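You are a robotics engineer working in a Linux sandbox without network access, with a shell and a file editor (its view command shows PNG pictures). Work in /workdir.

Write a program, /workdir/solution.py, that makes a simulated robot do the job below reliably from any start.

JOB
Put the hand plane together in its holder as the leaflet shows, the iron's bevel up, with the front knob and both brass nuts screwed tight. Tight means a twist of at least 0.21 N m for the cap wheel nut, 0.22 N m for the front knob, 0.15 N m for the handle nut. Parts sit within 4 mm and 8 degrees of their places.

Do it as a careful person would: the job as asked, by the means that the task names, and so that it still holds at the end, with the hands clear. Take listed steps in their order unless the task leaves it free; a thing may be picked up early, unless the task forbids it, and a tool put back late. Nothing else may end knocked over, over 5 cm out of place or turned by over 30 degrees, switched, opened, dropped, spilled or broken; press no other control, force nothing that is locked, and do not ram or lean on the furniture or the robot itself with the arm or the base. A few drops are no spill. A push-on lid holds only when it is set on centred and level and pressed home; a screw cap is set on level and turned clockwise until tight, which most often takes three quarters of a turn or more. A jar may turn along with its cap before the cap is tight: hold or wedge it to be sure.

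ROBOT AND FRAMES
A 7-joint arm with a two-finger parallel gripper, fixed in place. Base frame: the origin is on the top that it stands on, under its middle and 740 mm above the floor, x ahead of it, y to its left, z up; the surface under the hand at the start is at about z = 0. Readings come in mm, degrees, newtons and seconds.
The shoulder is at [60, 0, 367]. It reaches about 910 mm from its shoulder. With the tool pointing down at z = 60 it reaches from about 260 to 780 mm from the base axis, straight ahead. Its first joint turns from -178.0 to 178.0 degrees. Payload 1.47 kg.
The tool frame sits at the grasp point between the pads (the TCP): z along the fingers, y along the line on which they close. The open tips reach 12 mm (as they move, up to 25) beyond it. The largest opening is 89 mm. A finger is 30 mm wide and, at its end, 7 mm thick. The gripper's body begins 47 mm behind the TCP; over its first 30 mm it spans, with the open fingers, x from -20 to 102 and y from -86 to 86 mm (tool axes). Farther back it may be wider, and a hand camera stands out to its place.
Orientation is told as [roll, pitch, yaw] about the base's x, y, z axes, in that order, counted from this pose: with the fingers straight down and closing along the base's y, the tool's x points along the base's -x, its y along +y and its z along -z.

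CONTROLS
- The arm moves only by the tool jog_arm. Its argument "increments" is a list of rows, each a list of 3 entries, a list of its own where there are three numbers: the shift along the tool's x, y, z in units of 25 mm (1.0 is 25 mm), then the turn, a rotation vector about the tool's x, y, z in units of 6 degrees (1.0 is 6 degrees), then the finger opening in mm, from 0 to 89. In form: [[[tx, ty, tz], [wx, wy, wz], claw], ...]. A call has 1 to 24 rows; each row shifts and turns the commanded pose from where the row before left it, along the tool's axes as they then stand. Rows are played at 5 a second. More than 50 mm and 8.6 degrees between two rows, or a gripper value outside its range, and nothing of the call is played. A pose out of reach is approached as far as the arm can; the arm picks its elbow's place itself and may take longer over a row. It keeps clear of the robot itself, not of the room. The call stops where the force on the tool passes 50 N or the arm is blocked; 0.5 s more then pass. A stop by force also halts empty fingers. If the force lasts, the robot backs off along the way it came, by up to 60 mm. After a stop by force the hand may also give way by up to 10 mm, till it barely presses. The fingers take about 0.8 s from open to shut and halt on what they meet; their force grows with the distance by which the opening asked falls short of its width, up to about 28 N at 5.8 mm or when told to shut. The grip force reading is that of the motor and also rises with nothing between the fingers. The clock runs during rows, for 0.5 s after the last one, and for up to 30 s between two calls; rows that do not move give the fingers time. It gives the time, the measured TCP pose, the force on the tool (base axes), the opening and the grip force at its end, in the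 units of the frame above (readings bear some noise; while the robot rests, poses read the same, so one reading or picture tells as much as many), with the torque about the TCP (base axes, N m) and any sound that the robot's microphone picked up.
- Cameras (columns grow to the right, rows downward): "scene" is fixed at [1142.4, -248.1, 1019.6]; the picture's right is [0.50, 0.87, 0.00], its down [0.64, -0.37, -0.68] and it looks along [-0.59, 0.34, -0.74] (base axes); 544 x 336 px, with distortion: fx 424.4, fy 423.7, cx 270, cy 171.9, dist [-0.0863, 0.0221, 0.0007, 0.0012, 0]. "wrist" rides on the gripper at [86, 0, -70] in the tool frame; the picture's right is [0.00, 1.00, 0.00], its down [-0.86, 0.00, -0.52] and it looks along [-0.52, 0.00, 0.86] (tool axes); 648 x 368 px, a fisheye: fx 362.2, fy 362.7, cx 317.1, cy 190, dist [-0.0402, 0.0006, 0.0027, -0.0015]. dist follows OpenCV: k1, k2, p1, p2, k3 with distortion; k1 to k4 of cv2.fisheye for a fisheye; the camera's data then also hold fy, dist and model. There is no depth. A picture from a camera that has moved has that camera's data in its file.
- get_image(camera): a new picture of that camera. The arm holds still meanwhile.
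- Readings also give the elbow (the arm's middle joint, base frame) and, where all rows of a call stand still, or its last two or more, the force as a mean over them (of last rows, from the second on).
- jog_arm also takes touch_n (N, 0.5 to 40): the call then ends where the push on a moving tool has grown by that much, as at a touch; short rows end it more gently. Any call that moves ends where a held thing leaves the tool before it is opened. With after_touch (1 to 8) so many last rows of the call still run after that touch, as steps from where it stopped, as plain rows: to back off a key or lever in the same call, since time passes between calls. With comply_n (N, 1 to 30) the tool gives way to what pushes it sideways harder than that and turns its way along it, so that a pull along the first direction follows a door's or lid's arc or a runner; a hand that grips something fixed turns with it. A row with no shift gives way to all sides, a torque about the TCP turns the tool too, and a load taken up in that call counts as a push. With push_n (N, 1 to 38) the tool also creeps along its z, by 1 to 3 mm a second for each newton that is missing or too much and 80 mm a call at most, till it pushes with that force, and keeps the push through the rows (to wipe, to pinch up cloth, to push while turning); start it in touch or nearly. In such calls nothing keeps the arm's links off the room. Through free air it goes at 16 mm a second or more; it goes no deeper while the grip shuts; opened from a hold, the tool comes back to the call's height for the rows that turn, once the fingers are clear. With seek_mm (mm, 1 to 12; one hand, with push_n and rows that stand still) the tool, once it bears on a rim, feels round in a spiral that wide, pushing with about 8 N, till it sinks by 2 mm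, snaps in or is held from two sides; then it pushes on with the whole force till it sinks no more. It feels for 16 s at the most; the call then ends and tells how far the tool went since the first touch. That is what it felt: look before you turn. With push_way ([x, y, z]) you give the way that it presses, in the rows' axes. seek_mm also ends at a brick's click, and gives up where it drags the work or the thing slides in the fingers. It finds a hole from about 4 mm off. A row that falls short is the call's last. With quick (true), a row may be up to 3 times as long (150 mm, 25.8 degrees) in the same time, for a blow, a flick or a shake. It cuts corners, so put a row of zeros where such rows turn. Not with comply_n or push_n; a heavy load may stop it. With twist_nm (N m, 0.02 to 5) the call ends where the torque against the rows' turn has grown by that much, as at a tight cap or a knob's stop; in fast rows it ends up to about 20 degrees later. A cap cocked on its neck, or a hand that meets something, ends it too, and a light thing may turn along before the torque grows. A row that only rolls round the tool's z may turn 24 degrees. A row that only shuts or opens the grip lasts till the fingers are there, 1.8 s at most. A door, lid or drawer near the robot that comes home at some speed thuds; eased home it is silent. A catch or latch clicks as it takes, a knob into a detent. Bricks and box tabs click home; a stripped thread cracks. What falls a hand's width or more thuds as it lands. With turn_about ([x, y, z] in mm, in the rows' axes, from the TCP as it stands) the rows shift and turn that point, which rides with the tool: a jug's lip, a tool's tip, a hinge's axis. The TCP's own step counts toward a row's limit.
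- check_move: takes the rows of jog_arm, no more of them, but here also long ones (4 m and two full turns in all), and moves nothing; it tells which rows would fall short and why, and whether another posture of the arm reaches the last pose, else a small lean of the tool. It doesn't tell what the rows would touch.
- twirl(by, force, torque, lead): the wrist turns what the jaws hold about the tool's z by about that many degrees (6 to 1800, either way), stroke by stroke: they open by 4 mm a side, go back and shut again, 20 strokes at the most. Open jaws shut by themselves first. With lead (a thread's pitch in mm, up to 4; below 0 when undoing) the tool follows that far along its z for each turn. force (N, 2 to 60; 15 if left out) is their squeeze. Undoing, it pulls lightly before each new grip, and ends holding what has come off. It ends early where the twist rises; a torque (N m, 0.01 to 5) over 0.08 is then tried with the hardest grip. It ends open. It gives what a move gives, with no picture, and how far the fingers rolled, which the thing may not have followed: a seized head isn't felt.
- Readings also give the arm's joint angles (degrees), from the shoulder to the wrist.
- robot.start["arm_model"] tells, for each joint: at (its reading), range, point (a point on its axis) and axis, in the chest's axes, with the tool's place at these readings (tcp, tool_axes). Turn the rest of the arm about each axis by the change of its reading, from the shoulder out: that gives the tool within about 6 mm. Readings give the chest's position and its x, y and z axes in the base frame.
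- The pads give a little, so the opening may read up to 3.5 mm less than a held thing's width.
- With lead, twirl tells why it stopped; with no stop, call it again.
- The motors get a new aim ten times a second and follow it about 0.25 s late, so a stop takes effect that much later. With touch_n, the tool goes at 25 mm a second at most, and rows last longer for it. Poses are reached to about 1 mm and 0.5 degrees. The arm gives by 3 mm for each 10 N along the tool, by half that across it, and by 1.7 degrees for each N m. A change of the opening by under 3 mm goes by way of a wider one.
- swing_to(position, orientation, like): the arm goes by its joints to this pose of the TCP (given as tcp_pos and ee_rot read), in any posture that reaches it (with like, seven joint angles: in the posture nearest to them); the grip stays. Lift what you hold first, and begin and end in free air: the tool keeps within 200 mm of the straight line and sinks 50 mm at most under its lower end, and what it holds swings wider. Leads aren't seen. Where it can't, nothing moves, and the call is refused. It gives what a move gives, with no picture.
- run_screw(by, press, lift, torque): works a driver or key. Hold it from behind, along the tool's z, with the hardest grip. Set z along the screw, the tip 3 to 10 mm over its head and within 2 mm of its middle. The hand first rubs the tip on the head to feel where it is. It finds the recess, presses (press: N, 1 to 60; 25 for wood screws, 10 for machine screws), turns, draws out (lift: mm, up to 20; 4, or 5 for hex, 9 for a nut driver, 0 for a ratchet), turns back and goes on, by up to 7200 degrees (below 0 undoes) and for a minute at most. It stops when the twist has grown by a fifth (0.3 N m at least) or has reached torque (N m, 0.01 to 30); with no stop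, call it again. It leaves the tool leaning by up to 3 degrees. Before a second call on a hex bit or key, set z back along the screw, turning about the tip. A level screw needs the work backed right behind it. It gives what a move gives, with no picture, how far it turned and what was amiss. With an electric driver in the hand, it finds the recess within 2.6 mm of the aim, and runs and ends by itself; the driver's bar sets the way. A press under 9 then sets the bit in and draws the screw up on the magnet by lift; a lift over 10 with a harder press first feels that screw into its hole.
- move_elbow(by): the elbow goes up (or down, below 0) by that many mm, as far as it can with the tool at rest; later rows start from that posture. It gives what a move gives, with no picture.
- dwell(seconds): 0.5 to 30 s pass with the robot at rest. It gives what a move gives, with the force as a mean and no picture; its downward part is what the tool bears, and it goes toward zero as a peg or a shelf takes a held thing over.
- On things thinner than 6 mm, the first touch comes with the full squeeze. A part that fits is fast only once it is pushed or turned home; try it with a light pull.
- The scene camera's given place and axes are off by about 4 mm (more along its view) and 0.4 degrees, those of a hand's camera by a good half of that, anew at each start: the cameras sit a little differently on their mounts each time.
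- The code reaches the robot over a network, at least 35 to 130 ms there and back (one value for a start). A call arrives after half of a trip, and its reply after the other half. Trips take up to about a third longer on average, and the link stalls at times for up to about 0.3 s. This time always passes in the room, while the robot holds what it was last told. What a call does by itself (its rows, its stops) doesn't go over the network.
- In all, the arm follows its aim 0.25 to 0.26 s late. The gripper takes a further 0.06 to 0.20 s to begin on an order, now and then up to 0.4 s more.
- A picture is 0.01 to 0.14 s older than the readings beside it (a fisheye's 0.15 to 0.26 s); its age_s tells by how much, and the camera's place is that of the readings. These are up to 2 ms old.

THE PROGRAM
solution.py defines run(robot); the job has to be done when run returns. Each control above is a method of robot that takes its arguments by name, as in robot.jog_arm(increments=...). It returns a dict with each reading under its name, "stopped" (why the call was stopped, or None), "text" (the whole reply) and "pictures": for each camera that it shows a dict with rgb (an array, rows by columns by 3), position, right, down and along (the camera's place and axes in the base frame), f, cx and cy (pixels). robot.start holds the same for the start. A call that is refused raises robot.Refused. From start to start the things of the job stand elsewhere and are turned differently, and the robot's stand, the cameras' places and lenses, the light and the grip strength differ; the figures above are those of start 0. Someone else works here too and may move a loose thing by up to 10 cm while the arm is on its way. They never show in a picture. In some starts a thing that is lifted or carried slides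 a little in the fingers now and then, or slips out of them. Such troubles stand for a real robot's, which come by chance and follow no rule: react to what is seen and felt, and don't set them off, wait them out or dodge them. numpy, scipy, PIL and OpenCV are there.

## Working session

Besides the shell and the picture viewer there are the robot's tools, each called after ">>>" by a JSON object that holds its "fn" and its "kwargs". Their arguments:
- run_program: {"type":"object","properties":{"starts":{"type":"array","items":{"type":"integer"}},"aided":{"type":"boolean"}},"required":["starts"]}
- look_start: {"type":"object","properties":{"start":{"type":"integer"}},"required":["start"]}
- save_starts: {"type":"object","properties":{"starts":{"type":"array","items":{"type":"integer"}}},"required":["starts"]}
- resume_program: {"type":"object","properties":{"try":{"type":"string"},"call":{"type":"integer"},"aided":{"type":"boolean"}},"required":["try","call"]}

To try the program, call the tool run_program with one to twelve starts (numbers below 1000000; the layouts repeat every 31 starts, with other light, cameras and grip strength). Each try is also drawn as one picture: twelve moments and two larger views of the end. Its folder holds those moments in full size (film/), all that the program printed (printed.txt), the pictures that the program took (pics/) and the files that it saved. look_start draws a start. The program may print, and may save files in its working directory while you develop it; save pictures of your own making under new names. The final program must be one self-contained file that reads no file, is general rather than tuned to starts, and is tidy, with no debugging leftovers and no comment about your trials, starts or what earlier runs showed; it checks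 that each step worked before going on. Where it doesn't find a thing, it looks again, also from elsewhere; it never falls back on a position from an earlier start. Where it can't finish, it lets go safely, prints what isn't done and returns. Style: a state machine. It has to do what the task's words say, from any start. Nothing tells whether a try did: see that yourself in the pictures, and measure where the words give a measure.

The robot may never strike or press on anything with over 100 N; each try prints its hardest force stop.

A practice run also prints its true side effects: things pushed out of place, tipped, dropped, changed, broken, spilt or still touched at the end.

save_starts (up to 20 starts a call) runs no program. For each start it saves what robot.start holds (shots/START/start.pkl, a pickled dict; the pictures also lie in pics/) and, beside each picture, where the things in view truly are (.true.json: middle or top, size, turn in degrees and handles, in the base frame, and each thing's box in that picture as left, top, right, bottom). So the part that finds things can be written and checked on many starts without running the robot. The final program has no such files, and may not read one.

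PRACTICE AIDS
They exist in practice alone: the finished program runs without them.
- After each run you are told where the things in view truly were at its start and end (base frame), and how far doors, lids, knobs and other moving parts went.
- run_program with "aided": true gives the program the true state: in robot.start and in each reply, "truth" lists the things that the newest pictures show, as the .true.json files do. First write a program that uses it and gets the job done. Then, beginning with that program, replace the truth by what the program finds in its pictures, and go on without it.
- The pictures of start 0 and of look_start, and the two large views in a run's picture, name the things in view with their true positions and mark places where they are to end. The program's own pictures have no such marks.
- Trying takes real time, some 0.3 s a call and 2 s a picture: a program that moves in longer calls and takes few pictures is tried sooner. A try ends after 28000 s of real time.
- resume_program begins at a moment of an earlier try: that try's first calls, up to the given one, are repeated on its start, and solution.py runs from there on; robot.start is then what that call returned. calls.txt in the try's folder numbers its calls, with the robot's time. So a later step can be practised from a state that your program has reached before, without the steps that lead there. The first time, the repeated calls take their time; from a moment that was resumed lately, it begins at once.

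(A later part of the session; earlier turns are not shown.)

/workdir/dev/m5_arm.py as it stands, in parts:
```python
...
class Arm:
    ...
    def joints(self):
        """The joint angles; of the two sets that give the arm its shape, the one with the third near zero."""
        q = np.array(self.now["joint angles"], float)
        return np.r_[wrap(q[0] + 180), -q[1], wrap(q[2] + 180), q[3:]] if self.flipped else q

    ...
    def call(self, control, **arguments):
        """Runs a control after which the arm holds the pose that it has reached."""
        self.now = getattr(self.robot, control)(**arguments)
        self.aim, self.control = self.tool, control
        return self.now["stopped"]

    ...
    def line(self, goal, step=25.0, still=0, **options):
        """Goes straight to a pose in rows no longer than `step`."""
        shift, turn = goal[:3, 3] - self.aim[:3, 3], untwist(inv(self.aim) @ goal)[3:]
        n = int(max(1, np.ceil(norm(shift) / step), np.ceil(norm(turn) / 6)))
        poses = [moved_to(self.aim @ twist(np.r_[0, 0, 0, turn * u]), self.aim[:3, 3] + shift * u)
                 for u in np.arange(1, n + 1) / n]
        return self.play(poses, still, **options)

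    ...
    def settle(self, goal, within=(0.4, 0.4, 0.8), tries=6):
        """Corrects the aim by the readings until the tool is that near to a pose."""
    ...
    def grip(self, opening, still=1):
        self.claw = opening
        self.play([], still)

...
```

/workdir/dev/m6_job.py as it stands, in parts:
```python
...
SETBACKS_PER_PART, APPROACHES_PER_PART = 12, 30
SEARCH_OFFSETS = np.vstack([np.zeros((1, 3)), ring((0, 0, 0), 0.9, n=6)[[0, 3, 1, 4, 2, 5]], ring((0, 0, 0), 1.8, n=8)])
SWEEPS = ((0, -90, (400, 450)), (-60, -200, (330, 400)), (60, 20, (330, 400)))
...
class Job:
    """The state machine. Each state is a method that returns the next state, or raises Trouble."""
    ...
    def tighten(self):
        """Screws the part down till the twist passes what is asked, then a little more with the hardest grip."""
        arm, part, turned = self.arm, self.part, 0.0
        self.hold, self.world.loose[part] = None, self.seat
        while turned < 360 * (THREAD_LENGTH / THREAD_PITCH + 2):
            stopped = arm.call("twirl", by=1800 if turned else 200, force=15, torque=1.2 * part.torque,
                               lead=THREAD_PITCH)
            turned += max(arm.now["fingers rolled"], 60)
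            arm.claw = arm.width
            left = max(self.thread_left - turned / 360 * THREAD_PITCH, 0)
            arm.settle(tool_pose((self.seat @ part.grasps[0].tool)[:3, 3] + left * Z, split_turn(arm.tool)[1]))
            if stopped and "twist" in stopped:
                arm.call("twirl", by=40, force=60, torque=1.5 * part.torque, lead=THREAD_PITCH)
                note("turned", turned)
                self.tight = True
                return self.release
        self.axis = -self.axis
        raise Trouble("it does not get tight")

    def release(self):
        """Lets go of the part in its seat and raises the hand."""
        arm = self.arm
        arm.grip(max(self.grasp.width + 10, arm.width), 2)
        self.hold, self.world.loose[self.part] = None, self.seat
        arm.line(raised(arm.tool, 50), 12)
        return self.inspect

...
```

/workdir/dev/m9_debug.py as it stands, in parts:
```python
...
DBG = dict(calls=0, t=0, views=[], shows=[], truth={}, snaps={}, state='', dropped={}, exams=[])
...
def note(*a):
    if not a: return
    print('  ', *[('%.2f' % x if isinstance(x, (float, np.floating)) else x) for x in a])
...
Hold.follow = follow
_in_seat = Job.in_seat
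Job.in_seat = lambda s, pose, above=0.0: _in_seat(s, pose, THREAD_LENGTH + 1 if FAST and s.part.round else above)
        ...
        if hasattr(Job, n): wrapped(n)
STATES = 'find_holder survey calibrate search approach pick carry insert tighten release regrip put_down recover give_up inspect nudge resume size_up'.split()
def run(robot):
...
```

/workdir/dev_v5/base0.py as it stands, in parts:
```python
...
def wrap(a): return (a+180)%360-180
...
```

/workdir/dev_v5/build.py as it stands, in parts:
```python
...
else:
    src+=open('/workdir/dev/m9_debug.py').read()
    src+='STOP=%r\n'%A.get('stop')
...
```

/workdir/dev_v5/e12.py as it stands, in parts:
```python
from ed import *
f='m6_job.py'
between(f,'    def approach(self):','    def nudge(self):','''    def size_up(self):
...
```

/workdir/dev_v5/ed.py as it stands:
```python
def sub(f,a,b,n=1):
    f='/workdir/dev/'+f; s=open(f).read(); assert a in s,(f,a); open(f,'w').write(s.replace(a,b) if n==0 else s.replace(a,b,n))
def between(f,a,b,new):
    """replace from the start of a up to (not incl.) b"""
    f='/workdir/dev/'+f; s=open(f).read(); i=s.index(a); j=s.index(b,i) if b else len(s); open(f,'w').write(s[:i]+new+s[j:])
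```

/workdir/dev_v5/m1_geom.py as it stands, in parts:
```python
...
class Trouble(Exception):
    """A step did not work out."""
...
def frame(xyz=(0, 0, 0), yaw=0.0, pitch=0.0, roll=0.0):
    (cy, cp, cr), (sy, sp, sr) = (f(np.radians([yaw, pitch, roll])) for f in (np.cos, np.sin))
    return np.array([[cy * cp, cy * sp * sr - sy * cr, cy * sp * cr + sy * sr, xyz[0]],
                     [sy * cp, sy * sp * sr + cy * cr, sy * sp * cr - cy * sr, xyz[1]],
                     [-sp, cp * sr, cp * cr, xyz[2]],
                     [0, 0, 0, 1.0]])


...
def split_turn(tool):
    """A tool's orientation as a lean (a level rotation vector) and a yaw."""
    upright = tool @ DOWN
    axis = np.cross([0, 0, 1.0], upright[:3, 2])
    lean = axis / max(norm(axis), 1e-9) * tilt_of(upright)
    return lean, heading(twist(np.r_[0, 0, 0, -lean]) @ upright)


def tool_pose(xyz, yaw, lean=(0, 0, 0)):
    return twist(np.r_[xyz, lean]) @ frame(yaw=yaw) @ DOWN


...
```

```bash
cd /workdir/dev; python3 - <<'E'
from ed import *
between('m6_job.py','''        """Screws the part down till the twist passes''','''        arm, part, turned''','''        """Screws the part down until the twist rises."""
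''')
between('m6_job.py','''                arm.call("twirl", by=40''','''        self.axis = -self.axis''','''                note("turned", turned)
                return self.firm_up
''')
sub('m6_job.py','''    def release(self):
''','''    def firm_up(self):
        """Turns the part on by small steps with the hardest grip, till the measured twist is well over what is asked."""
        arm, part, best = self.arm, self.part, 0.0
        tool = tool_pose((self.seat @ part.grasps[0].tool)[:3, 3], split_turn(arm.tool)[1])
        for _ in range(FIRM_STROKES):
            arm.grip(part.grasps[0].opening, 2)
            tool = tool @ frame(yaw=-FIRM_STEP * FIRM_STEPS * (arm.joints[6] > 0))
            arm.line(tool, still=1)
            arm.settle(tool)
            arm.grip(0, 3)
            twists = [0.0] * 3
            while best < FIRM_MARGIN * part.torque and len(twists) < FIRM_STEPS + 3:
                tool = tool @ frame(yaw=FIRM_STEP)
                if arm.line(tool):
                    raise Trouble(f"the hand was stopped in turning it ({arm.now['stopped']})")
                twists.append(arm.now["moment"][2])
                best = max(best, np.mean(twists[-4:]))
            note("firm", "best", best, "grip", arm.now["grip_force"], arm.now["contact_force"], self.true_yaw(), " ".join("%d" % round(100 * t) for t in twists[3:]))
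            if best >= FIRM_MARGIN * part.torque:
                break
        if best < 0.9 * part.torque:
            raise Trouble("it does not get tight")
        self.tight = True
        return self.release

    def release(self):
''')
sub('m6_job.py','''SEARCH_OFFSETS =''','''FIRM_STROKES, FIRM_STEPS, FIRM_STEP, FIRM_MARGIN = 4, 24, 1.5, 1.3
SEARCH_OFFSETS =''')
sub('m9_debug.py','''_in_seat = Job.in_seat''','''def true_yaw(self):
    if not DBG['truth']: return None
    for cam in ('wrist', 'scene'):
        r = self.robot.r.get_image(camera=cam); DBG['calls'] += 1; a = [t['yaw'] for t in r.get('truth', []) if t['name'] == self.part.name]
        if a:
            first = [v['truth'][self.part.name]['yaw'] for v in DBG['views'] if v['state'] == 'insert ' + self.part.name and self.part.name in v['truth']]
            return 'total %.0f' % wrap(first[-1] - a[0]) if first else a[0]
Job.true_yaw = true_yaw
_firm = Job.firm_up
def firm_up(self):
    note('before firm', self.true_yaw()); return _firm(self)
Job.firm_up = firm_up
_in_seat = Job.in_seat''')
sub('m9_debug.py','insert tighten release','insert tighten firm_up release')
E
grep -n -A48 "def tighten" m6_job.py; ./build.py
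```

```text
503:    def tighten(self):
504-        """Screws the part down until the twist rises."""
505-        arm, part, turned = self.arm, self.part, 0.0
506-        self.hold, self.world.loose[part] = None, self.seat
507-        while turned < 360 * (THREAD_LENGTH / THREAD_PITCH + 2):
508-            stopped = arm.call("twirl", by=1800 if turned else 200, force=15, torque=1.2 * part.torque,
509-                               lead=THREAD_PITCH)
510-            turned += max(arm.now["fingers rolled"], 60)
511-            arm.claw = arm.width
512-            left = max(self.thread_left - turned / 360 * THREAD_PITCH, 0)
513-            arm.settle(tool_pose((self.seat @ part.grasps[0].tool)[:3, 3] + left * Z, split_turn(arm.tool)[1]))
514-            if stopped and "twist" in stopped:
515-                note("turned", turned)
516-                return self.firm_up
517-        self.axis = -self.axis
518-        raise Trouble("it does not get tight")
519-
520-    def firm_up(self):
521-        """Turns the part on by small steps with the hardest grip, till the measured twist is well over what is asked."""
522-        arm, part, best = self.arm, self.part, 0.0
523-        tool = tool_pose((self.seat @ part.grasps[0].tool)[:3, 3], split_turn(arm.tool)[1])
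524-        for _ in range(FIRM_STROKES):
525-            arm.grip(part.grasps[0].opening, 2)
526-            tool = tool @ frame(yaw=-FIRM_STEP * FIRM_STEPS * (arm.joints[6] > 0))
527-            arm.line(tool, still=1)
528-            arm.settle(tool)
529-            arm.grip(0, 3)
530-            twists = [0.0] * 3
531-            while best < FIRM_MARGIN * part.torque and len(twists) < FIRM_STEPS + 3:
532-                tool = tool @ frame(yaw=FIRM_STEP)
533-                if arm.line(tool):
534-                    raise Trouble(f"the hand was stopped in turning it ({arm.now['stopped']})")
535-                twists.append(arm.now["moment"][2])
536-                best = max(best, np.mean(twists[-4:]))
537-            note("firm", "best", best, "grip", arm.now["grip_force"], arm.now["contact_force"], self.true_yaw(), " ".join("%d" % round(100 * t) for t in twists[3:]))
538-            if best >= FIRM_MARGIN * part.torque:
539-                break
540-        if best < 0.9 * part.torque:
541-            raise Trouble("it does not get tight")
542-        self.tight = True
543-        return self.release
544-
545-    def release(self):
546-        """Lets go of the part in its seat and raises the hand."""
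547-        arm = self.arm
548-        arm.grip(max(self.grasp.width + 10, arm.width), 2)
549-        self.hold, self.world.loose[self.part] = None, self.seat
550-        arm.line(raised(arm.tool, 50), 12)
551-        return self.inspect
built 2093 lines
```

>>> {"fn": "run_program", "kwargs": {"starts": [15,30,75,76,84,85,86,87,88,89,90,91], "aided": true}}

```text
start 15: the program ran to its end; ended at 1681 s after 865 calls; force stops 0; side effects: none; picture: runs/039_start15/film.png
truly, at the start (base frame, mm): depth adjuster middle [565.0, 266.0, 10.0], turned 65.0 degrees; plane iron middle [275.0, 218.0, 16.0], turned 2.0 degrees; lever cap middle [256.0, 519.0, 10.0], turned -4.0 degrees; mouth lever middle [697.0, 194.0, 10.0], turned 161.0 degrees; plane handle middle [751.0, 424.0, 50.0], turned -85.0 degrees; cap wheel nut middle [376.0, 286.0, 14.0], turned -169.0 degrees; front knob middle [706.0, 285.0, 27.0], turned 176.0 degrees; handle nut middle [681.0, 145.0, 8.0], turned 8.0 degrees; plane body middle [500.0, 400.0, 67.0], turned 0.0 degrees; leaflet middle [542.0, 623.0, 133.0], turned 1.0 degrees
truly, at the end (base frame, mm): depth adjuster middle [529.0, 400.0, 22.0], turned -1.0 degrees; plane iron middle [486.0, 401.0, 25.0], turned 0.0 degrees; lever cap middle [480.0, 400.0, 37.0], turned 0.0 degrees; mouth lever middle [384.0, 400.0, 28.0], turned 0.0 degrees; plane handle middle [607.0, 399.0, 68.0], turned -1.0 degrees; cap wheel nut middle [468.0, 400.0, 53.0], turned 136.0 degrees; front knob middle [395.0, 400.0, 47.0], turned 124.0 degrees; handle nut middle [606.0, 399.0, 125.0], turned 23.0 degrees; plane body middle [500.0, 400.0, 67.0], turned 0.0 degrees; iron rest middle [276.0, 218.0, 7.0], turned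 2.0 degrees; leaflet middle [542.0, 624.0, 133.0], turned 1.0 degrees
TROUBLE carry lever cap the arm was stopped on its way (stopped in row ; TROUBLE carry lever cap the arm was stopped on its way (stopped in row ; END calls 865 t 1681.3 pictures 136 cpu 73 ; FITTED 8 troubles 2

start 30: the program ran to its end; ended at 1325 s after 696 calls; force stops 0; side effects: none; picture: runs/039_start30/film.png
truly, at the start (base frame, mm): depth adjuster middle [417.0, 147.0, 10.0], turned 11.0 degrees; plane iron middle [112.0, 274.0, 16.0], turned 11.0 degrees; lever cap middle [231.0, 337.0, 10.0], turned -4.0 degrees; mouth lever middle [512.0, 117.0, 10.0], turned 25.0 degrees; plane handle middle [538.0, 230.0, 50.0], turned -167.0 degrees; cap wheel nut middle [286.0, 212.0, 14.0], turned 34.0 degrees; front knob middle [596.0, 130.0, 27.0], turned -28.0 degrees; handle nut middle [661.0, 314.0, 8.0], turned -115.0 degrees; plane body middle [450.0, 350.0, 67.0], turned 0.0 degrees; leaflet middle [453.0, 531.0, 133.0], turned 3.0 degrees; iron rest middle [113.0, 274.0, 7.0], turned 11.0 degrees
truly, at the end (base frame, mm): depth adjuster middle [479.0, 349.0, 22.0], turned -1.0 degrees; plane iron middle [436.0, 349.0, 26.0], turned 0.0 degrees; lever cap middle [430.0, 349.0, 37.0], turned -1.0 degrees; mouth lever middle [334.0, 351.0, 28.0], turned 0.0 degrees; plane handle middle [557.0, 349.0, 68.0], turned -1.0 degrees; cap wheel nut middle [418.0, 350.0, 53.0], turned -119.0 degrees; front knob middle [345.0, 350.0, 47.0], turned -106.0 degrees; handle nut middle [556.0, 349.0, 125.0], turned -103.0 degrees; plane body middle [450.0, 350.0, 67.0], turned 0.0 degrees; leaflet middle [453.0, 531.0, 133.0], turned 3.0 degrees; iron rest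 middle [113.0, 274.0, 7.0], turned 11.0 degrees
END calls 696 t 1325.0 pictures 98 cpu 44 ; FITTED 8 troubles 0

start 75: the program ran to its end; ended at 2761 s after 1161 calls; force stops 0; side effects: none; picture: runs/039_start75/film.png
truly, at the start (base frame, mm): depth adjuster middle [242.0, 89.0, 10.0], turned 17.0 degrees; plane iron middle [180.0, -12.0, 16.0], turned -48.0 degrees; lever cap middle [342.0, 251.0, 10.0], turned -47.0 degrees; mouth lever middle [362.0, -147.0, 10.0], turned -164.0 degrees; plane handle middle [743.0, -187.0, 50.0], turned 135.0 degrees; cap wheel nut middle [343.0, 11.0, 14.0], turned -92.0 degrees; front knob middle [517.0, -227.0, 27.0], turned -121.0 degrees; handle nut middle [619.0, -249.0, 8.0], turned -85.0 degrees; plane body middle [495.0, 0.0, 67.0], turned -45.0 degrees; leaflet middle [629.0, 139.0, 133.0], turned -40.0 degrees; iron rest middle [181.0, -12.0, 7.0], turned -48.0 degrees
truly, at the end (base frame, mm): depth adjuster middle [513.0, -20.0, 22.0], turned -48.0 degrees; plane iron middle [484.0, 11.0, 26.0], turned -45.0 degrees; lever cap middle [480.0, 16.0, 37.0], turned -45.0 degrees; mouth lever middle [412.0, 83.0, 28.0], turned -45.0 degrees; plane handle middle [570.0, -74.0, 68.0], turned -45.0 degrees; cap wheel nut middle [472.0, 23.0, 53.0], turned 125.0 degrees; front knob middle [420.0, 75.0, 47.0], turned 133.0 degrees; handle nut middle [570.0, -74.0, 125.0], turned -85.0 degrees; plane body middle [494.0, 1.0, 67.0], turned -45.0 degrees; leaflet middle [629.0, 139.0, 133.0], turned -40.0 degrees; iron rest middle [181.0, -12.0, 7.0], turned -48.0 degrees
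 was stopped in lifting (stopped in ro ; TROUBLE pick handle nut the hand was stopped in lifting (stopped in ro ; TROUBLE pick handle nut the hand was stopped in lifting (stopped in ro ; TROUBLE pick handle nut the hand was stopped in lifting (stopped in ro ; TROUBLE pick handle nut the hand was stopped in lifting (stopped in ro ; END calls 1161 t 2761.0 pictures 242 cpu 381 ; FITTED 7 troubles 16

start 76: the program ran to its end; ended at 1881 s after 898 calls; force stops 0; side effects: none; picture: runs/039_start76/film.png
truly, at the start (base frame, mm): depth adjuster middle [307.0, 243.0, 10.0], turned 65.0 degrees; plane iron middle [125.0, 329.0, 16.0], turned 3.0 degrees; lever cap middle [247.0, 458.0, 10.0], turned -1.0 degrees; mouth lever middle [466.0, 147.0, 10.0], turned -143.0 degrees; plane handle middle [644.0, 289.0, 50.0], turned 83.0 degrees; cap wheel nut middle [414.0, 293.0, 14.0], turned -8.0 degrees; front knob middle [550.0, 212.0, 27.0], turned 0.0 degrees; handle nut middle [704.0, 330.0, 8.0], turned -13.0 degrees
truly, at the end (base frame, mm): depth adjuster middle [479.0, 400.0, 22.0], turned 0.0 degrees; plane iron middle [436.0, 400.0, 25.0], turned 0.0 degrees; lever cap middle [429.0, 399.0, 37.0], turned 0.0 degrees; mouth lever middle [333.0, 401.0, 28.0], turned 0.0 degrees; plane handle middle [557.0, 400.0, 68.0], turned 0.0 degrees; cap wheel nut middle [418.0, 400.0, 53.0], turned 99.0 degrees; front knob middle [345.0, 400.0, 47.0], turned -77.0 degrees; handle nut middle [556.0, 399.0, 125.0], turned 50.0 degrees; plane body middle [450.0, 400.0, 67.0], turned 0.0 degrees; leaflet middle [370.0, 622.0, 133.0], turned -1.0 degrees; iron rest middle [126.0, 329.0, 7.0], turned 3.0 degrees
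n cap wheel nut the arm was stopped on its way (stopped ; TROUBLE put_down cap wheel nut the arm was stopped on its way (stopped ; TROUBLE pick cap wheel nut the hand was stopped in lifting (stopped in ; TROUBLE carry plane handle the arm was stopped on its way (stopped in  ; TROUBLE pick plane handle the fingers did not get to it ; END calls 898 t 1881.4 pictures 174 cpu 130 ; FITTED 8 troubles 7

start 84: the program ran to its end; ended at 1662 s after 817 calls; force stops 0; side effects: none; picture: runs/039_start84/film.png
truly, at the start (base frame, mm): depth adjuster middle [85.0, 523.0, 10.0], turned 74.0 degrees; plane iron middle [194.0, 115.0, 16.0], turned 30.0 degrees; lever cap middle [114.0, 364.0, 10.0], turned 15.0 degrees; mouth lever middle [710.0, 134.0, 10.0], turned -41.0 degrees; plane handle middle [646.0, 380.0, 50.0], turned -21.0 degrees; cap wheel nut middle [275.0, 232.0, 14.0], turned 75.0 degrees; front knob middle [461.0, 202.0, 27.0], turned -116.0 degrees; handle nut middle [678.0, 290.0, 8.0], turned -26.0 degrees; plane body middle [400.0, 350.0, 67.0], turned 0.0 degrees; iron rest middle [195.0, 116.0, 7.0], turned 30.0 degrees; leaflet middle [438.0, 555.0, 133.0], turned 1.0 degrees
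truly, at the end (base frame, mm): depth adjuster middle [429.0, 349.0, 22.0], turned -1.0 degrees; plane iron middle [386.0, 349.0, 25.0], turned 0.0 degrees; lever cap middle [379.0, 350.0, 37.0], turned 0.0 degrees; mouth lever middle [283.0, 351.0, 28.0], turned 0.0 degrees; plane handle middle [505.0, 349.0, 68.0], turned -2.0 degrees; cap wheel nut middle [368.0, 350.0, 53.0], turned 55.0 degrees; front knob middle [295.0, 350.0, 47.0], turned -165.0 degrees; handle nut middle [506.0, 349.0, 125.0], turned -57.0 degrees; plane body middle [400.0, 350.0, 67.0], turned 0.0 degrees; iron rest middle [195.0, 116.0, 7.0], turned 30.0 degrees; leaflet middle [438.0, 555.0, 133.0], turned 1.0 degrees
OUBLE pick plane iron the hand was stopped in lifting (stopped in ro ; TROUBLE carry plane iron the arm was stopped on its way (stopped in ro ; TROUBLE carry handle nut the arm was stopped on its way (stopped in ro ; TROUBLE insert handle nut it is upside down ; TROUBLE put_down handle nut the arm was stopped on its way (stopped in ; END calls 817 t 1661.8 pictures 150 cpu 74 ; FITTED 8 troubles 5

start 85: the program ran to its end; ended at 1623 s after 751 calls; force stops 0; side effects: none; picture: runs/039_start85/film.png
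truly, at the start (base frame, mm): depth adjuster middle [450.0, 241.0, 10.0], turned -87.0 degrees; plane iron middle [699.0, 303.0, 16.0], turned -138.0 degrees; lever cap middle [782.0, 124.0, 10.0], turned -132.0 degrees; mouth lever middle [458.0, -236.0, 10.0], turned -105.0 degrees; plane handle middle [381.0, -328.0, 50.0], turned 121.0 degrees; cap wheel nut middle [547.0, 160.0, 14.0], turned -5.0 degrees; front knob middle [346.0, 74.0, 27.0], turned -21.0 degrees; handle nut middle [335.0, -70.0, 8.0], turned 123.0 degrees; plane body middle [566.0, 0.0, 67.0], turned -135.0 degrees; leaflet middle [756.0, -108.0, 133.0], turned -132.0 degrees; iron rest middle [698.0, 302.0, 7.0], turned -138.0 degrees
truly, at the end (base frame, mm): depth adjuster middle [545.0, -20.0, 22.0], turned -135.0 degrees; plane iron middle [575.0, 10.0, 25.0], turned -135.0 degrees; lever cap middle [579.0, 15.0, 37.0], turned -136.0 degrees; mouth lever middle [648.0, 82.0, 28.0], turned -135.0 degrees; plane handle middle [489.0, -75.0, 68.0], turned -135.0 degrees; cap wheel nut middle [588.0, 22.0, 53.0], turned -29.0 degrees; front knob middle [639.0, 74.0, 47.0], turned -147.0 degrees; handle nut middle [490.0, -75.0, 125.0], turned -42.0 degrees; plane body middle [565.0, 0.0, 67.0], turned -135.0 degrees; leaflet middle [756.0, -108.0, 133.0], turned -132.0 degrees; iron rest middle [698.0, 302.0, 7.0], turned -138.0 degrees
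mouth lever the arm was stopped on its way (stopped in r ; TROUBLE carry mouth lever the arm was stopped on its way (stopped in r ; TROUBLE insert front knob it has shifted in the fingers ; TROUBLE carry handle nut the arm was stopped on its way (stopped in ro ; TROUBLE carry handle nut the arm was stopped on its way (stopped in ro ; END calls 751 t 1623.3 pictures 161 cpu 88 ; FITTED 8 troubles 5

start 86: the program ran to its end; ended at 1499 s after 732 calls; force stops 0; side effects: none; picture: runs/039_start86/film.png
truly, at the start (base frame, mm): depth adjuster middle [268.0, 161.0, 10.0], turned 44.0 degrees; plane iron middle [211.0, 34.0, 16.0], turned 33.0 degrees; lever cap middle [177.0, 324.0, 10.0], turned 8.0 degrees; mouth lever middle [323.0, 13.0, 10.0], turned 154.0 degrees; plane handle middle [463.0, 60.0, 50.0], turned -84.0 degrees; cap wheel nut middle [345.0, 131.0, 14.0], turned 15.0 degrees; front knob middle [586.0, 58.0, 27.0], turned 16.0 degrees; handle nut middle [616.0, 5.0, 8.0], turned -64.0 degrees; plane body middle [450.0, 250.0, 67.0], turned 0.0 degrees; leaflet middle [500.0, 437.0, 133.0], turned -7.0 degrees; iron rest middle [212.0, 35.0, 7.0], turned 33.0 degrees
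truly, at the end (base frame, mm): depth adjuster middle [480.0, 250.0, 22.0], turned 0.0 degrees; plane iron middle [436.0, 249.0, 26.0], turned 0.0 degrees; lever cap middle [430.0, 250.0, 37.0], turned 0.0 degrees; mouth lever middle [334.0, 251.0, 28.0], turned 0.0 degrees; plane handle middle [557.0, 250.0, 68.0], turned -1.0 degrees; cap wheel nut middle [419.0, 250.0, 53.0], turned -40.0 degrees; front knob middle [346.0, 251.0, 47.0], turned -68.0 degrees; handle nut middle [557.0, 250.0, 125.0], turned -19.0 degrees; plane body middle [451.0, 250.0, 67.0], turned 0.0 degrees; leaflet middle [500.0, 437.0, 133.0], turned -7.0 degrees; iron rest middle [211.0, 35.0, 7.0], turned 33.0 degrees
TROUBLE pick front knob it does not lie where it was seen ; END calls 732 t 1499.0 pictures 132 cpu 74 ; FITTED 8 troubles 1

start 87: the program ran to its end; ended at 1368 s after 673 calls; force stops 0; side effects: none; picture: runs/039_start87/film.png
truly, at the start (base frame, mm): depth adjuster middle [292.0, 98.0, 10.0], turned -76.0 degrees; plane iron middle [186.0, 153.0, 16.0], turned -2.0 degrees; lever cap middle [255.0, 292.0, 10.0], turned -9.0 degrees; mouth lever middle [486.0, 146.0, 10.0], turned -154.0 degrees; plane handle middle [541.0, 62.0, 50.0], turned -64.0 degrees; cap wheel nut middle [451.0, 90.0, 14.0], turned -97.0 degrees; front knob middle [617.0, 69.0, 27.0], turned -55.0 degrees; handle nut middle [775.0, 197.0, 8.0], turned 64.0 degrees; iron rest middle [187.0, 153.0, 7.0], turned -2.0 degrees; leaflet middle [475.0, 459.0, 133.0], turned 0.0 degrees; plane body middle [500.0, 250.0, 67.0], turned 0.0 degrees
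truly, at the end (base frame, mm): depth adjuster middle [528.0, 250.0, 22.0], turned 1.0 degrees; plane iron middle [485.0, 250.0, 25.0], turned 0.0 degrees; lever cap middle [479.0, 250.0, 37.0], turned 0.0 degrees; mouth lever middle [384.0, 249.0, 28.0], turned 0.0 degrees; plane handle middle [606.0, 250.0, 68.0], turned 0.0 degrees; cap wheel nut middle [468.0, 250.0, 53.0], turned 111.0 degrees; front knob middle [395.0, 250.0, 47.0], turned -68.0 degrees; handle nut middle [606.0, 250.0, 125.0], turned 170.0 degrees; plane body middle [500.0, 250.0, 67.0], turned 0.0 degrees; leaflet middle [475.0, 459.0, 133.0], turned 0.0 degrees; iron rest middle [187.0, 153.0, 7.0], turned -2.0 degrees
TROUBLE pick front knob it does not lie where it was seen ; END calls 673 t 1367.6 pictures 119 cpu 63 ; FITTED 8 troubles 1

start 88: the program ran to its end; ended at 1485 s after 635 calls; force stops 0; side effects: none; picture: runs/039_start88/film.png
truly, at the start (base frame, mm): depth adjuster middle [194.0, 132.0, 10.0], turned 136.0 degrees; plane iron middle [205.0, -46.0, 16.0], turned -71.0 degrees; lever cap middle [250.0, 53.0, 10.0], turned -9.0 degrees; mouth lever middle [336.0, -68.0, 10.0], turned 159.0 degrees; plane handle middle [451.0, -349.0, 50.0], turned 8.0 degrees; cap wheel nut middle [337.0, -233.0, 14.0], turned -19.0 degrees; front knob middle [466.0, -222.0, 27.0], turned -24.0 degrees; handle nut middle [658.0, -231.0, 8.0], turned -99.0 degrees; plane body middle [495.0, -71.0, 67.0], turned -45.0 degrees; leaflet middle [638.0, 101.0, 133.0], turned -45.0 degrees; iron rest middle [206.0, -47.0, 7.0], turned -71.0 degrees
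truly, at the end (base frame, mm): depth adjuster middle [515.0, -91.0, 22.0], turned -45.0 degrees; plane iron middle [485.0, -60.0, 25.0], turned -45.0 degrees; lever cap middle [480.0, -56.0, 37.0], turned -45.0 degrees; mouth lever middle [413.0, 12.0, 28.0], turned -46.0 degrees; plane handle middle [570.0, -146.0, 68.0], turned -45.0 degrees; cap wheel nut middle [472.0, -48.0, 53.0], turned -97.0 degrees; front knob middle [420.0, 4.0, 47.0], turned -89.0 degrees; handle nut middle [569.0, -146.0, 125.0], turned -100.0 degrees; plane body middle [495.0, -71.0, 67.0], turned -45.0 degrees; iron rest middle [206.0, -47.0, 7.0], turned -71.0 degrees; leaflet middle [638.0, 101.0, 133.0], turned -45.0 degrees
TROUBLE put_down plane iron the arm was stopped on its way (stopped in ; TROUBLE carry plane iron the arm was stopped on its way (stopped in ro ; TROUBLE carry plane iron the arm was stopped on its way (stopped in ro ; TROUBLE carry lever cap the arm was stopped on its way (stopped in row ; END calls 635 t 1484.9 pictures 146 cpu 80 ; FITTED 8 troubles 4

start 89: the program ran to its end; ended at 1434 s after 679 calls; force stops 0; side effects: none; picture: runs/039_start89/film.png
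truly, at the start (base frame, mm): depth adjuster middle [140.0, 456.0, 10.0], turned -94.0 degrees; plane iron middle [177.0, 218.0, 16.0], turned 7.0 degrees; lever cap middle [294.0, 373.0, 10.0], turned 18.0 degrees; mouth lever middle [380.0, 145.0, 10.0], turned -141.0 degrees; plane handle middle [752.0, 469.0, 50.0], turned -33.0 degrees; cap wheel nut middle [391.0, 217.0, 14.0], turned 171.0 degrees; front knob middle [622.0, 138.0, 27.0], turned -20.0 degrees; handle nut middle [713.0, 176.0, 8.0], turned 44.0 degrees; iron rest middle [178.0, 218.0, 7.0], turned 7.0 degrees; plane body middle [500.0, 350.0, 67.0], turned 0.0 degrees; leaflet middle [459.0, 535.0, 133.0], turned 4.0 degrees
truly, at the end (base frame, mm): depth adjuster middle [529.0, 349.0, 22.0], turned 0.0 degrees; plane iron middle [486.0, 350.0, 25.0], turned 0.0 degrees; lever cap middle [480.0, 349.0, 37.0], turned 0.0 degrees; mouth lever middle [383.0, 349.0, 28.0], turned 0.0 degrees; plane handle middle [607.0, 349.0, 68.0], turned 0.0 degrees; cap wheel nut middle [468.0, 350.0, 53.0], turned 114.0 degrees; front knob middle [395.0, 349.0, 47.0], turned -71.0 degrees; handle nut middle [606.0, 350.0, 125.0], turned 54.0 degrees; plane body middle [500.0, 350.0, 67.0], turned 0.0 degrees; leaflet middle [459.0, 535.0, 133.0], turned 4.0 degrees; iron rest middle [178.0, 218.0, 7.0], turned 7.0 degrees
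TROUBLE carry lever cap the arm was stopped on its way (stopped in row ; TROUBLE carry plane handle the arm was stopped on its way (stopped in  ; END calls 679 t 1433.6 pictures 130 cpu 69 ; FITTED 8 troubles 2

start 90: the program ran to its end; ended at 1277 s after 612 calls; force stops 0; side effects: none; picture: runs/039_start90/film.png
truly, at the start (base frame, mm): depth adjuster middle [287.0, 272.0, 10.0], turned -177.0 degrees; plane iron middle [248.0, 168.0, 16.0], turned 17.0 degrees; lever cap middle [201.0, 352.0, 10.0], turned 21.0 degrees; mouth lever middle [470.0, 103.0, 10.0], turned 11.0 degrees; plane handle middle [811.0, 286.0, 50.0], turned -124.0 degrees; cap wheel nut middle [479.0, 222.0, 14.0], turned 26.0 degrees; front knob middle [532.0, 290.0, 27.0], turned -131.0 degrees; handle nut middle [678.0, 140.0, 8.0], turned -34.0 degrees; iron rest middle [249.0, 168.0, 7.0], turned 17.0 degrees
truly, at the end (base frame, mm): depth adjuster middle [529.0, 399.0, 22.0], turned 0.0 degrees; plane iron middle [486.0, 400.0, 25.0], turned 0.0 degrees; lever cap middle [479.0, 400.0, 37.0], turned 0.0 degrees; mouth lever middle [384.0, 400.0, 28.0], turned 0.0 degrees; plane handle middle [606.0, 399.0, 68.0], turned -1.0 degrees; cap wheel nut middle [468.0, 399.0, 53.0], turned -16.0 degrees; front knob middle [395.0, 399.0, 47.0], turned 146.0 degrees; handle nut middle [606.0, 399.0, 125.0], turned -21.0 degrees; plane body middle [500.0, 399.0, 67.0], turned 0.0 degrees; leaflet middle [389.0, 599.0, 133.0], turned -4.0 degrees; iron rest middle [249.0, 169.0, 7.0], turned 17.0 degrees
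END calls 612 t 1276.5 pictures 103 cpu 44 ; FITTED 8 troubles 0

start 91: the program ran to its end; ended at 1169 s after 473 calls; force stops 0; side effects: none; picture: runs/039_start91/film.png
truly, at the start (base frame, mm): depth adjuster middle [344.0, -215.0, 10.0], turned -21.0 degrees; plane iron middle [190.0, -60.0, 16.0], turned -47.0 degrees; lever cap middle [265.0, 84.0, 10.0], turned -19.0 degrees; mouth lever middle [472.0, -216.0, 10.0], turned -21.0 degrees; plane handle middle [677.0, -289.0, 50.0], turned -111.0 degrees; cap wheel nut middle [379.0, -106.0, 14.0], turned -125.0 degrees; front knob middle [535.0, -270.0, 27.0], turned -60.0 degrees; handle nut middle [516.0, -442.0, 8.0], turned 104.0 degrees; leaflet middle [693.0, -19.0, 133.0], turned -45.0 degrees
truly, at the end (base frame, mm): depth adjuster middle [550.0, -127.0, 22.0], turned -45.0 degrees; plane iron middle [519.0, -96.0, 25.0], turned -45.0 degrees; lever cap middle [515.0, -92.0, 37.0], turned -45.0 degrees; mouth lever middle [448.0, -23.0, 28.0], turned -45.0 degrees; plane handle middle [604.0, -181.0, 68.0], turned -45.0 degrees; cap wheel nut middle [507.0, -83.0, 53.0], turned -152.0 degrees; front knob middle [456.0, -32.0, 47.0], turned -127.0 degrees; handle nut middle [605.0, -181.0, 125.0], turned 135.0 degrees; plane body middle [530.0, -106.0, 67.0], turned -45.0 degrees; leaflet middle [693.0, -19.0, 133.0], turned -45.0 degrees; iron rest middle [191.0, -61.0, 7.0], turned -47.0 degrees
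END calls 473 t 1169.3 pictures 106 cpu 50 ; FITTED 8 troubles 0
```

```bash
cd /workdir; for d in runs/039*; do echo "== $(basename $d)"; grep -h "firm" $d/log.txt | grep -v "^\[" | sed -e 's/^ *//' | cut -c1-170; done
```

```text
== 039_start15
before firm total 76
firm best 0.23 grip 19.70 [0.1, -0.3, -0.9] total 80 17 24 18 16 15 12 16 10 9 10 15 6 14 18 21 22 24 22 23 19 17 17 22 18
firm best 0.23 grip 19.80 [0.7, -0.5, 0.2] total 83 16 17 19 17 24 19 19 19 20 13 13 13 9 11 4 14 15 18 20 22 17 21 23 17
firm best 0.23 grip 20.10 [1.3, -2.8, 0.2] total 86 5 2 8 10 19 21 26 20 18 18 15 12 12 11 9 12 4 6 17 20 20 29 22 20
firm best 0.23 grip 19.50 [2.5, -1.1, -0.9] total 88 11 15 5 5 11 15 16 22 23 21 18 16 18 17 17 11 13 9 8 13 14 15 22 22
before firm total 21
firm best 0.33 grip 20.60 [-0.6, -0.4, 0.3] total 22 42 42 46
before firm total 12
firm best 0.12 grip 20.30 [-0.2, 0.1, 0.5] total 14 3 8 7 5 1 4 10 12 7 9 11 9 13 12 13 11 13 5 4 4 7 10 11 12
firm best 0.13 grip 19.70 [-0.9, -2.6, 0.8] total 15 6 6 10 8 5 3 9 7 8 10 14 14 12 11 8 9 6 7 11 10 7 7 13 14
firm best 0.13 grip 19.80 [-0.3, -0.2, -0.3] total 15 11 6 5 10 9 5 7 4 8 9 12 12 15 11 11 14 6 10 4 11 6 9 11 17
firm best 0.14 grip 20.10 [-0.1, 0.2, 0.3] total 16 11 9 14 8 10 5 4 9 7 7 7 12 16 15 13 13 10 9 9 7 11 9 4 10
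== 039_start30
before firm total 83
firm best 0.20 grip 21.00 [1.7, -3.3, 0.1] total 85 16 15 14 13 12 9 6 14 16 16 16 23 18 21 17 14 15 14 11 14 9 4 9 18
firm best 0.21 grip 21.00 [0.3, 0.1, 0.2] total 88 21 20 13 13 14 11 9 4 4 8 10 17 22 23 21 19 18 12 14 16 15 18 9 8
firm best 0.21 grip 21.10 [-0.3, -0.1, 0.3] total 90 22 12 21 15 15 16 11 7 6 5 11 15 8 15 23 29 12 18 20 20 14 15 15 14
firm best 0.23 grip 21.30 [1.0, 2.5, 0.4] total 93 20 29 23 18 24 23 18 18 13 12 7 5 6 11 14 15 20 27 20 21 13 19 19 20
before firm total 13
firm best 0.30 grip 20.70 [-0.8, -2.1, 1.2] total 18 12 9 19 20 23 31 37 31
before firm total 11
firm best 0.14 grip 21.10 [-1.4, -3.4, 1.4] total 12 11 9 13 15 11 14 16 12 13 12 11 7 8 8 5 6 0 7 6 12 12 13 14 12
firm best 0.15 grip 21.20 [-0.6, -0.6, 0.3] total 14 11 14 6 11 16 17 15 8 14 12 10 8 8 5 3 6 3 3 4 7 10 12 13 14
firm best 0.16 grip 20.90 [-0.5, -0.2, 0.0] total 15 9 7 5 7 17 14 13 15 17 17 11 14 12 6 9 9 4 5 7 9 10 10 5 11
firm best 0.16 grip 20.40 [0.1, -3.0, 0.0] total 17 5 10 3 11 9 14 13 16 14 13 14 12 9 10 8 9 8 5 4 10 7 6 13 13
== 039_start75
before firm total 93
firm best 0.18 grip 23.10 [-1.3, -1.0, 0.0] total 95 13 14 5 2 0 9 10 10 20 19 15 18 20 16 10 12 15 10 8 -10 -3 12 15 19
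firm best 0.21 grip 22.80 [-0.3, 0.3, -0.1] total 96 11 14 13 7 4 3 7 9 13 17 23 19 22 20 17 16 12 13 11 9 0 7 17 18
firm best 0.21 grip 22.70 [-0.7, -1.0, -0.9] total 97 19 10 14 11 3 0 2 -1 8 15 14 24 24 17 13 15 12 17 10 8 4 2 11 10
firm best 0.22 grip 23.00 [0.2, -0.9, 0.5] total 98 21 18 13 18 9 9 5 4 8 12 16 19 17 29 19 23 15 11 11 9 7 9 2 10
before firm total 55
firm best 0.34 grip 23.20 [-2.7, -0.4, 0.5] total 55 -13 8 13 25 30 41 42
== 039_start76
before firm total 86
firm best 0.28 grip 27.80 [1.2, -1.1, -0.1] total 88 20 18 15 18 11 21 23 27 26 31 18 28 33
before firm total 12
firm best 0.29 grip 27.40 [1.0, -1.7, -1.0] total 17 19 24 29 32 32
before firm total 14
firm best 0.16 grip 27.90 [-0.4, -1.5, 2.7] total 15 17 16 7 11 10 6 5 11 11 14 15 13 15 14 20 13 12 15 8 8 8 10 13 16
firm best 0.19 grip 27.80 [-0.4, 0.1, 1.0] total 17 14 13 15 10 8 8 4 6 7 7 7 10 19 18 19 18 20 15 17 13 11 12 10 15
firm best 0.19 grip 27.80 [-0.4, 0.5, 0.3] total 18 19 17 13 14 16 12 10 12 3 9 8 14 16 16 13 12 13 13 15 15 14 12 8 9
firm best 0.19 grip 27.50 [-0.2, -0.6, 0.2] total 20 11 16 18 12 18 15 17 14 9 6 4 13 9 7 17 15 8 17 16 16 18 14 15 11
== 039_start84
before firm total 76
firm best 0.27 grip 27.90 [-1.3, 1.2, 0.0] total 79 16 14 15 7 11 16 16 23 25 25 33 26 20 22 15 18 19 19 16 10 4 6 18 13
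firm best 0.28 grip 28.40 [3.5, -1.8, 1.9] total 81 14 16 19 16 17 11 11 20 17 25 29 26 29 26
before firm total 18
firm best 0.31 grip 27.70 [0.1, -1.7, 2.6] total 20 18 8 14 17 28 40 38
before firm total 10
firm best 0.16 grip 27.50 [-1.9, -1.5, 0.0] total 12 9 13 6 10 11 13 11 10 17 17 10 18 12 10 11 12 8 7 8 5 9 7 9 12
firm best 0.17 grip 27.90 [-2.2, -3.3, 0.5] total 14 11 11 3 11 8 14 14 19 18 13 15 13 22 13 16 18 12 10 9 6 4 6 5 6
firm best 0.19 grip 27.80 [0.0, -0.8, 0.4] total 16 12 12 10 15 5 10 10 12 10 16 17 19 19 21 17 16 8 10 9 10 0 6 8 9
firm best 0.20 grip 28.10 [-1.0, -0.5, 0.7] total 17 12 12 11 11 4 7 10 13 15 13 18 23 15 19 21
== 039_start85
before firm total 68
firm best 0.30 grip 25.80 [0.1, 2.0, -0.2] total 70 6 12 12 12 19 28 34 27 32
before firm total 56
firm best 0.39 grip 26.00 [0.6, -2.9, 0.5] total 57 23 18 16 23 32 40 60
before firm total 15
firm best 0.20 grip 25.50 [-0.2, 2.4, -1.5] total 17 16 13 13 13 16 17 9 14 11 14 14 22 18 19 22
== 039_start86
before firm total 79
firm best 0.28 grip 27.90 [-1.1, 0.7, 0.2] total 86 19 18 15 11 2 8 14 24 24 22 21 19 31 32 29
before firm total 22
firm best 0.36 grip 26.70 [0.1, 0.0, -0.4] total 24 19 10 10 18 21 26 49 48
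before firm total 10
firm best 0.16 grip 27.80 [-0.5, 2.5, -0.3] total 12 12 8 13 14 9 12 15 15 17 15 18 14 16 17 15 10 9 10 3 7 3 9 9 11
firm best 0.17 grip 28.00 [3.7, 2.4, 0.4] total 14 12 0 8 8 8 9 16 13 15 15 15 23 11 14 17 11 12 8 13 7 8 5 7 9
firm best 0.18 grip 28.00 [0.2, -2.3, -2.3] total 16 15 10 10 8 8 10 9 14 12 12 17 11 22 16 19 15 11 10 14 12 6 8 2 4
firm best 0.18 grip 28.00 [1.2, -0.6, 1.0] total 17 12 8 11 11 6 7 12 11 9 10 11 13 13 19 17 14 15 15 6 14 10 9 10 5
== 039_start87
before firm total 83
firm best 0.26 grip 27.70 [-1.7, -1.3, -0.1] total 87 18 14 11 16 6 5 2 15 18 21 26 35 20 19 9 19 14 13 15 14 4 6 16 17
firm best 0.27 grip 28.20 [0.2, -0.8, -0.5] total 89 17 23 17 16 13 12 8 -1 13 17 19 20 30 32 27 17 27 20 21 18 11 9 11 9
firm best 0.27 grip 27.80 [-0.2, 0.8, 0.4] total 92 28 23 24 18 11 15 16 14 10 6 9 12 13 24 23 34 26 22 17 18 20 16 16 16
firm best 0.29 grip 27.60 [1.1, 0.5, -0.7] total 93 32 34 20 31
before firm total 21
firm best 0.34 grip 27.80 [0.3, -1.2, -0.8] total 22 18 6 12 19 28 41 48
before firm total 11
firm best 0.18 grip 27.60 [-1.5, -2.6, 0.8] total 13 10 9 9 7 14 12 15 20 16 19 18 15 11 12 13 10 8 10 7 4 5 8 8 10
firm best 0.20 grip 28.00 [-0.9, 0.1, 2.7] total 14 7 9 15 5 13 7 16 16 21 16 22 23
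== 039_start88
before firm total 86
firm best 0.30 grip 27.20 [-0.2, -1.1, -0.4] total 93 21 22 15 11 13 14 15 19 30 29 27 22 23 37 38
before firm total 17
firm best 0.34 grip 27.00 [0.2, -0.4, -0.2] total 19 19 16 24 30 38 45
before firm total 15
firm best 0.21 grip 27.20 [-2.9, -1.3, 2.9] total 16 7 12 15 17 16 12 18 20 20 24
== 039_start89
before firm total 84
firm best 0.28 grip 28.00 [-0.9, 1.7, -1.1] total 87 25 21 16 20 15 14 11 0 5 14 15 23 27 27 31 25
before firm total 21
firm best 0.34 grip 28.00 [-0.7, 0.0, 0.2] total 22 24 12 17 21 35 41 38
before firm total 14
firm best 0.16 grip 27.50 [0.3, 0.8, 0.5] total 16 15 14 11 12 8 8 5 6 6 13 11 13 15 15 16 17 15 11 10 15 9 10 11 14
firm best 0.18 grip 28.00 [0.5, -0.2, 0.9] total 17 22 18 11 11 10 12 11 10 4 12 13 13 11 16 17 16 18 20 11 18 17 11 11 7
firm best 0.18 grip 27.90 [0.2, 0.5, -0.1] total 19 12 15 16 14 14 8 17 10 9 8 10 7 13 13 16 19 18 15 17 12 14 8 13 9
firm best 0.18 grip 27.90 [0.9, 0.6, 0.1] total 20 18 19 15 20 10 9 11 14 9 11 6 6 9 7 15 18 16 15 16 18 7 9 11 11
== 039_start90
before firm total 69
firm best 0.29 grip 27.60 [1.1, -1.0, 0.5] total 72 17 16 12 14 3 2 14 15 21 18 24 31 28 31
before firm total 22
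firm best 0.30 grip 26.60 [1.2, 3.0, -4.1] total 22 19 7 15 17 26 41 37
before firm total 10
firm best 0.17 grip 27.30 [-1.1, 0.0, 0.5] total 13 6 9 9 13 11 12 12 15 17 20 13 17 20 16 14 12 12 7 5 3 6 9 11 7
firm best 0.19 grip 27.80 [0.2, -1.6, -0.5] total 15 18 12 8 9 7 6 12 17 17 17 20 23 14 17 17 16 13 14 0 6 3 4 8 10
firm best 0.19 grip 28.30 [0.7, 0.5, 0.6] total 17 13 11 11 5 3 9 14 16 11 15 15 19 24 12 18 13 12 15 15 9 7 7 7 7
firm best 0.19 grip 28.10 [-0.6, 0.3, 0.0] total 18 9 10 11 14 11 13 10 10 8 19 15 20 17 21 18 18 17 15 12 13 10 10 9 8
== 039_start91
before firm total 63
firm best 0.30 grip 27.20 [-0.2, -0.6, 0.4] total 72 18 18 17 16 8 17 17 24 22 27 19 28 27 32 34
before firm total 17
firm best 0.33 grip 28.30 [0.5, -0.1, 0.5] total 21 37 47 47
before firm total 13
firm best 0.20 grip 27.80 [-0.1, 0.1, 0.9] total 14 18 18 15 18 21 26
```

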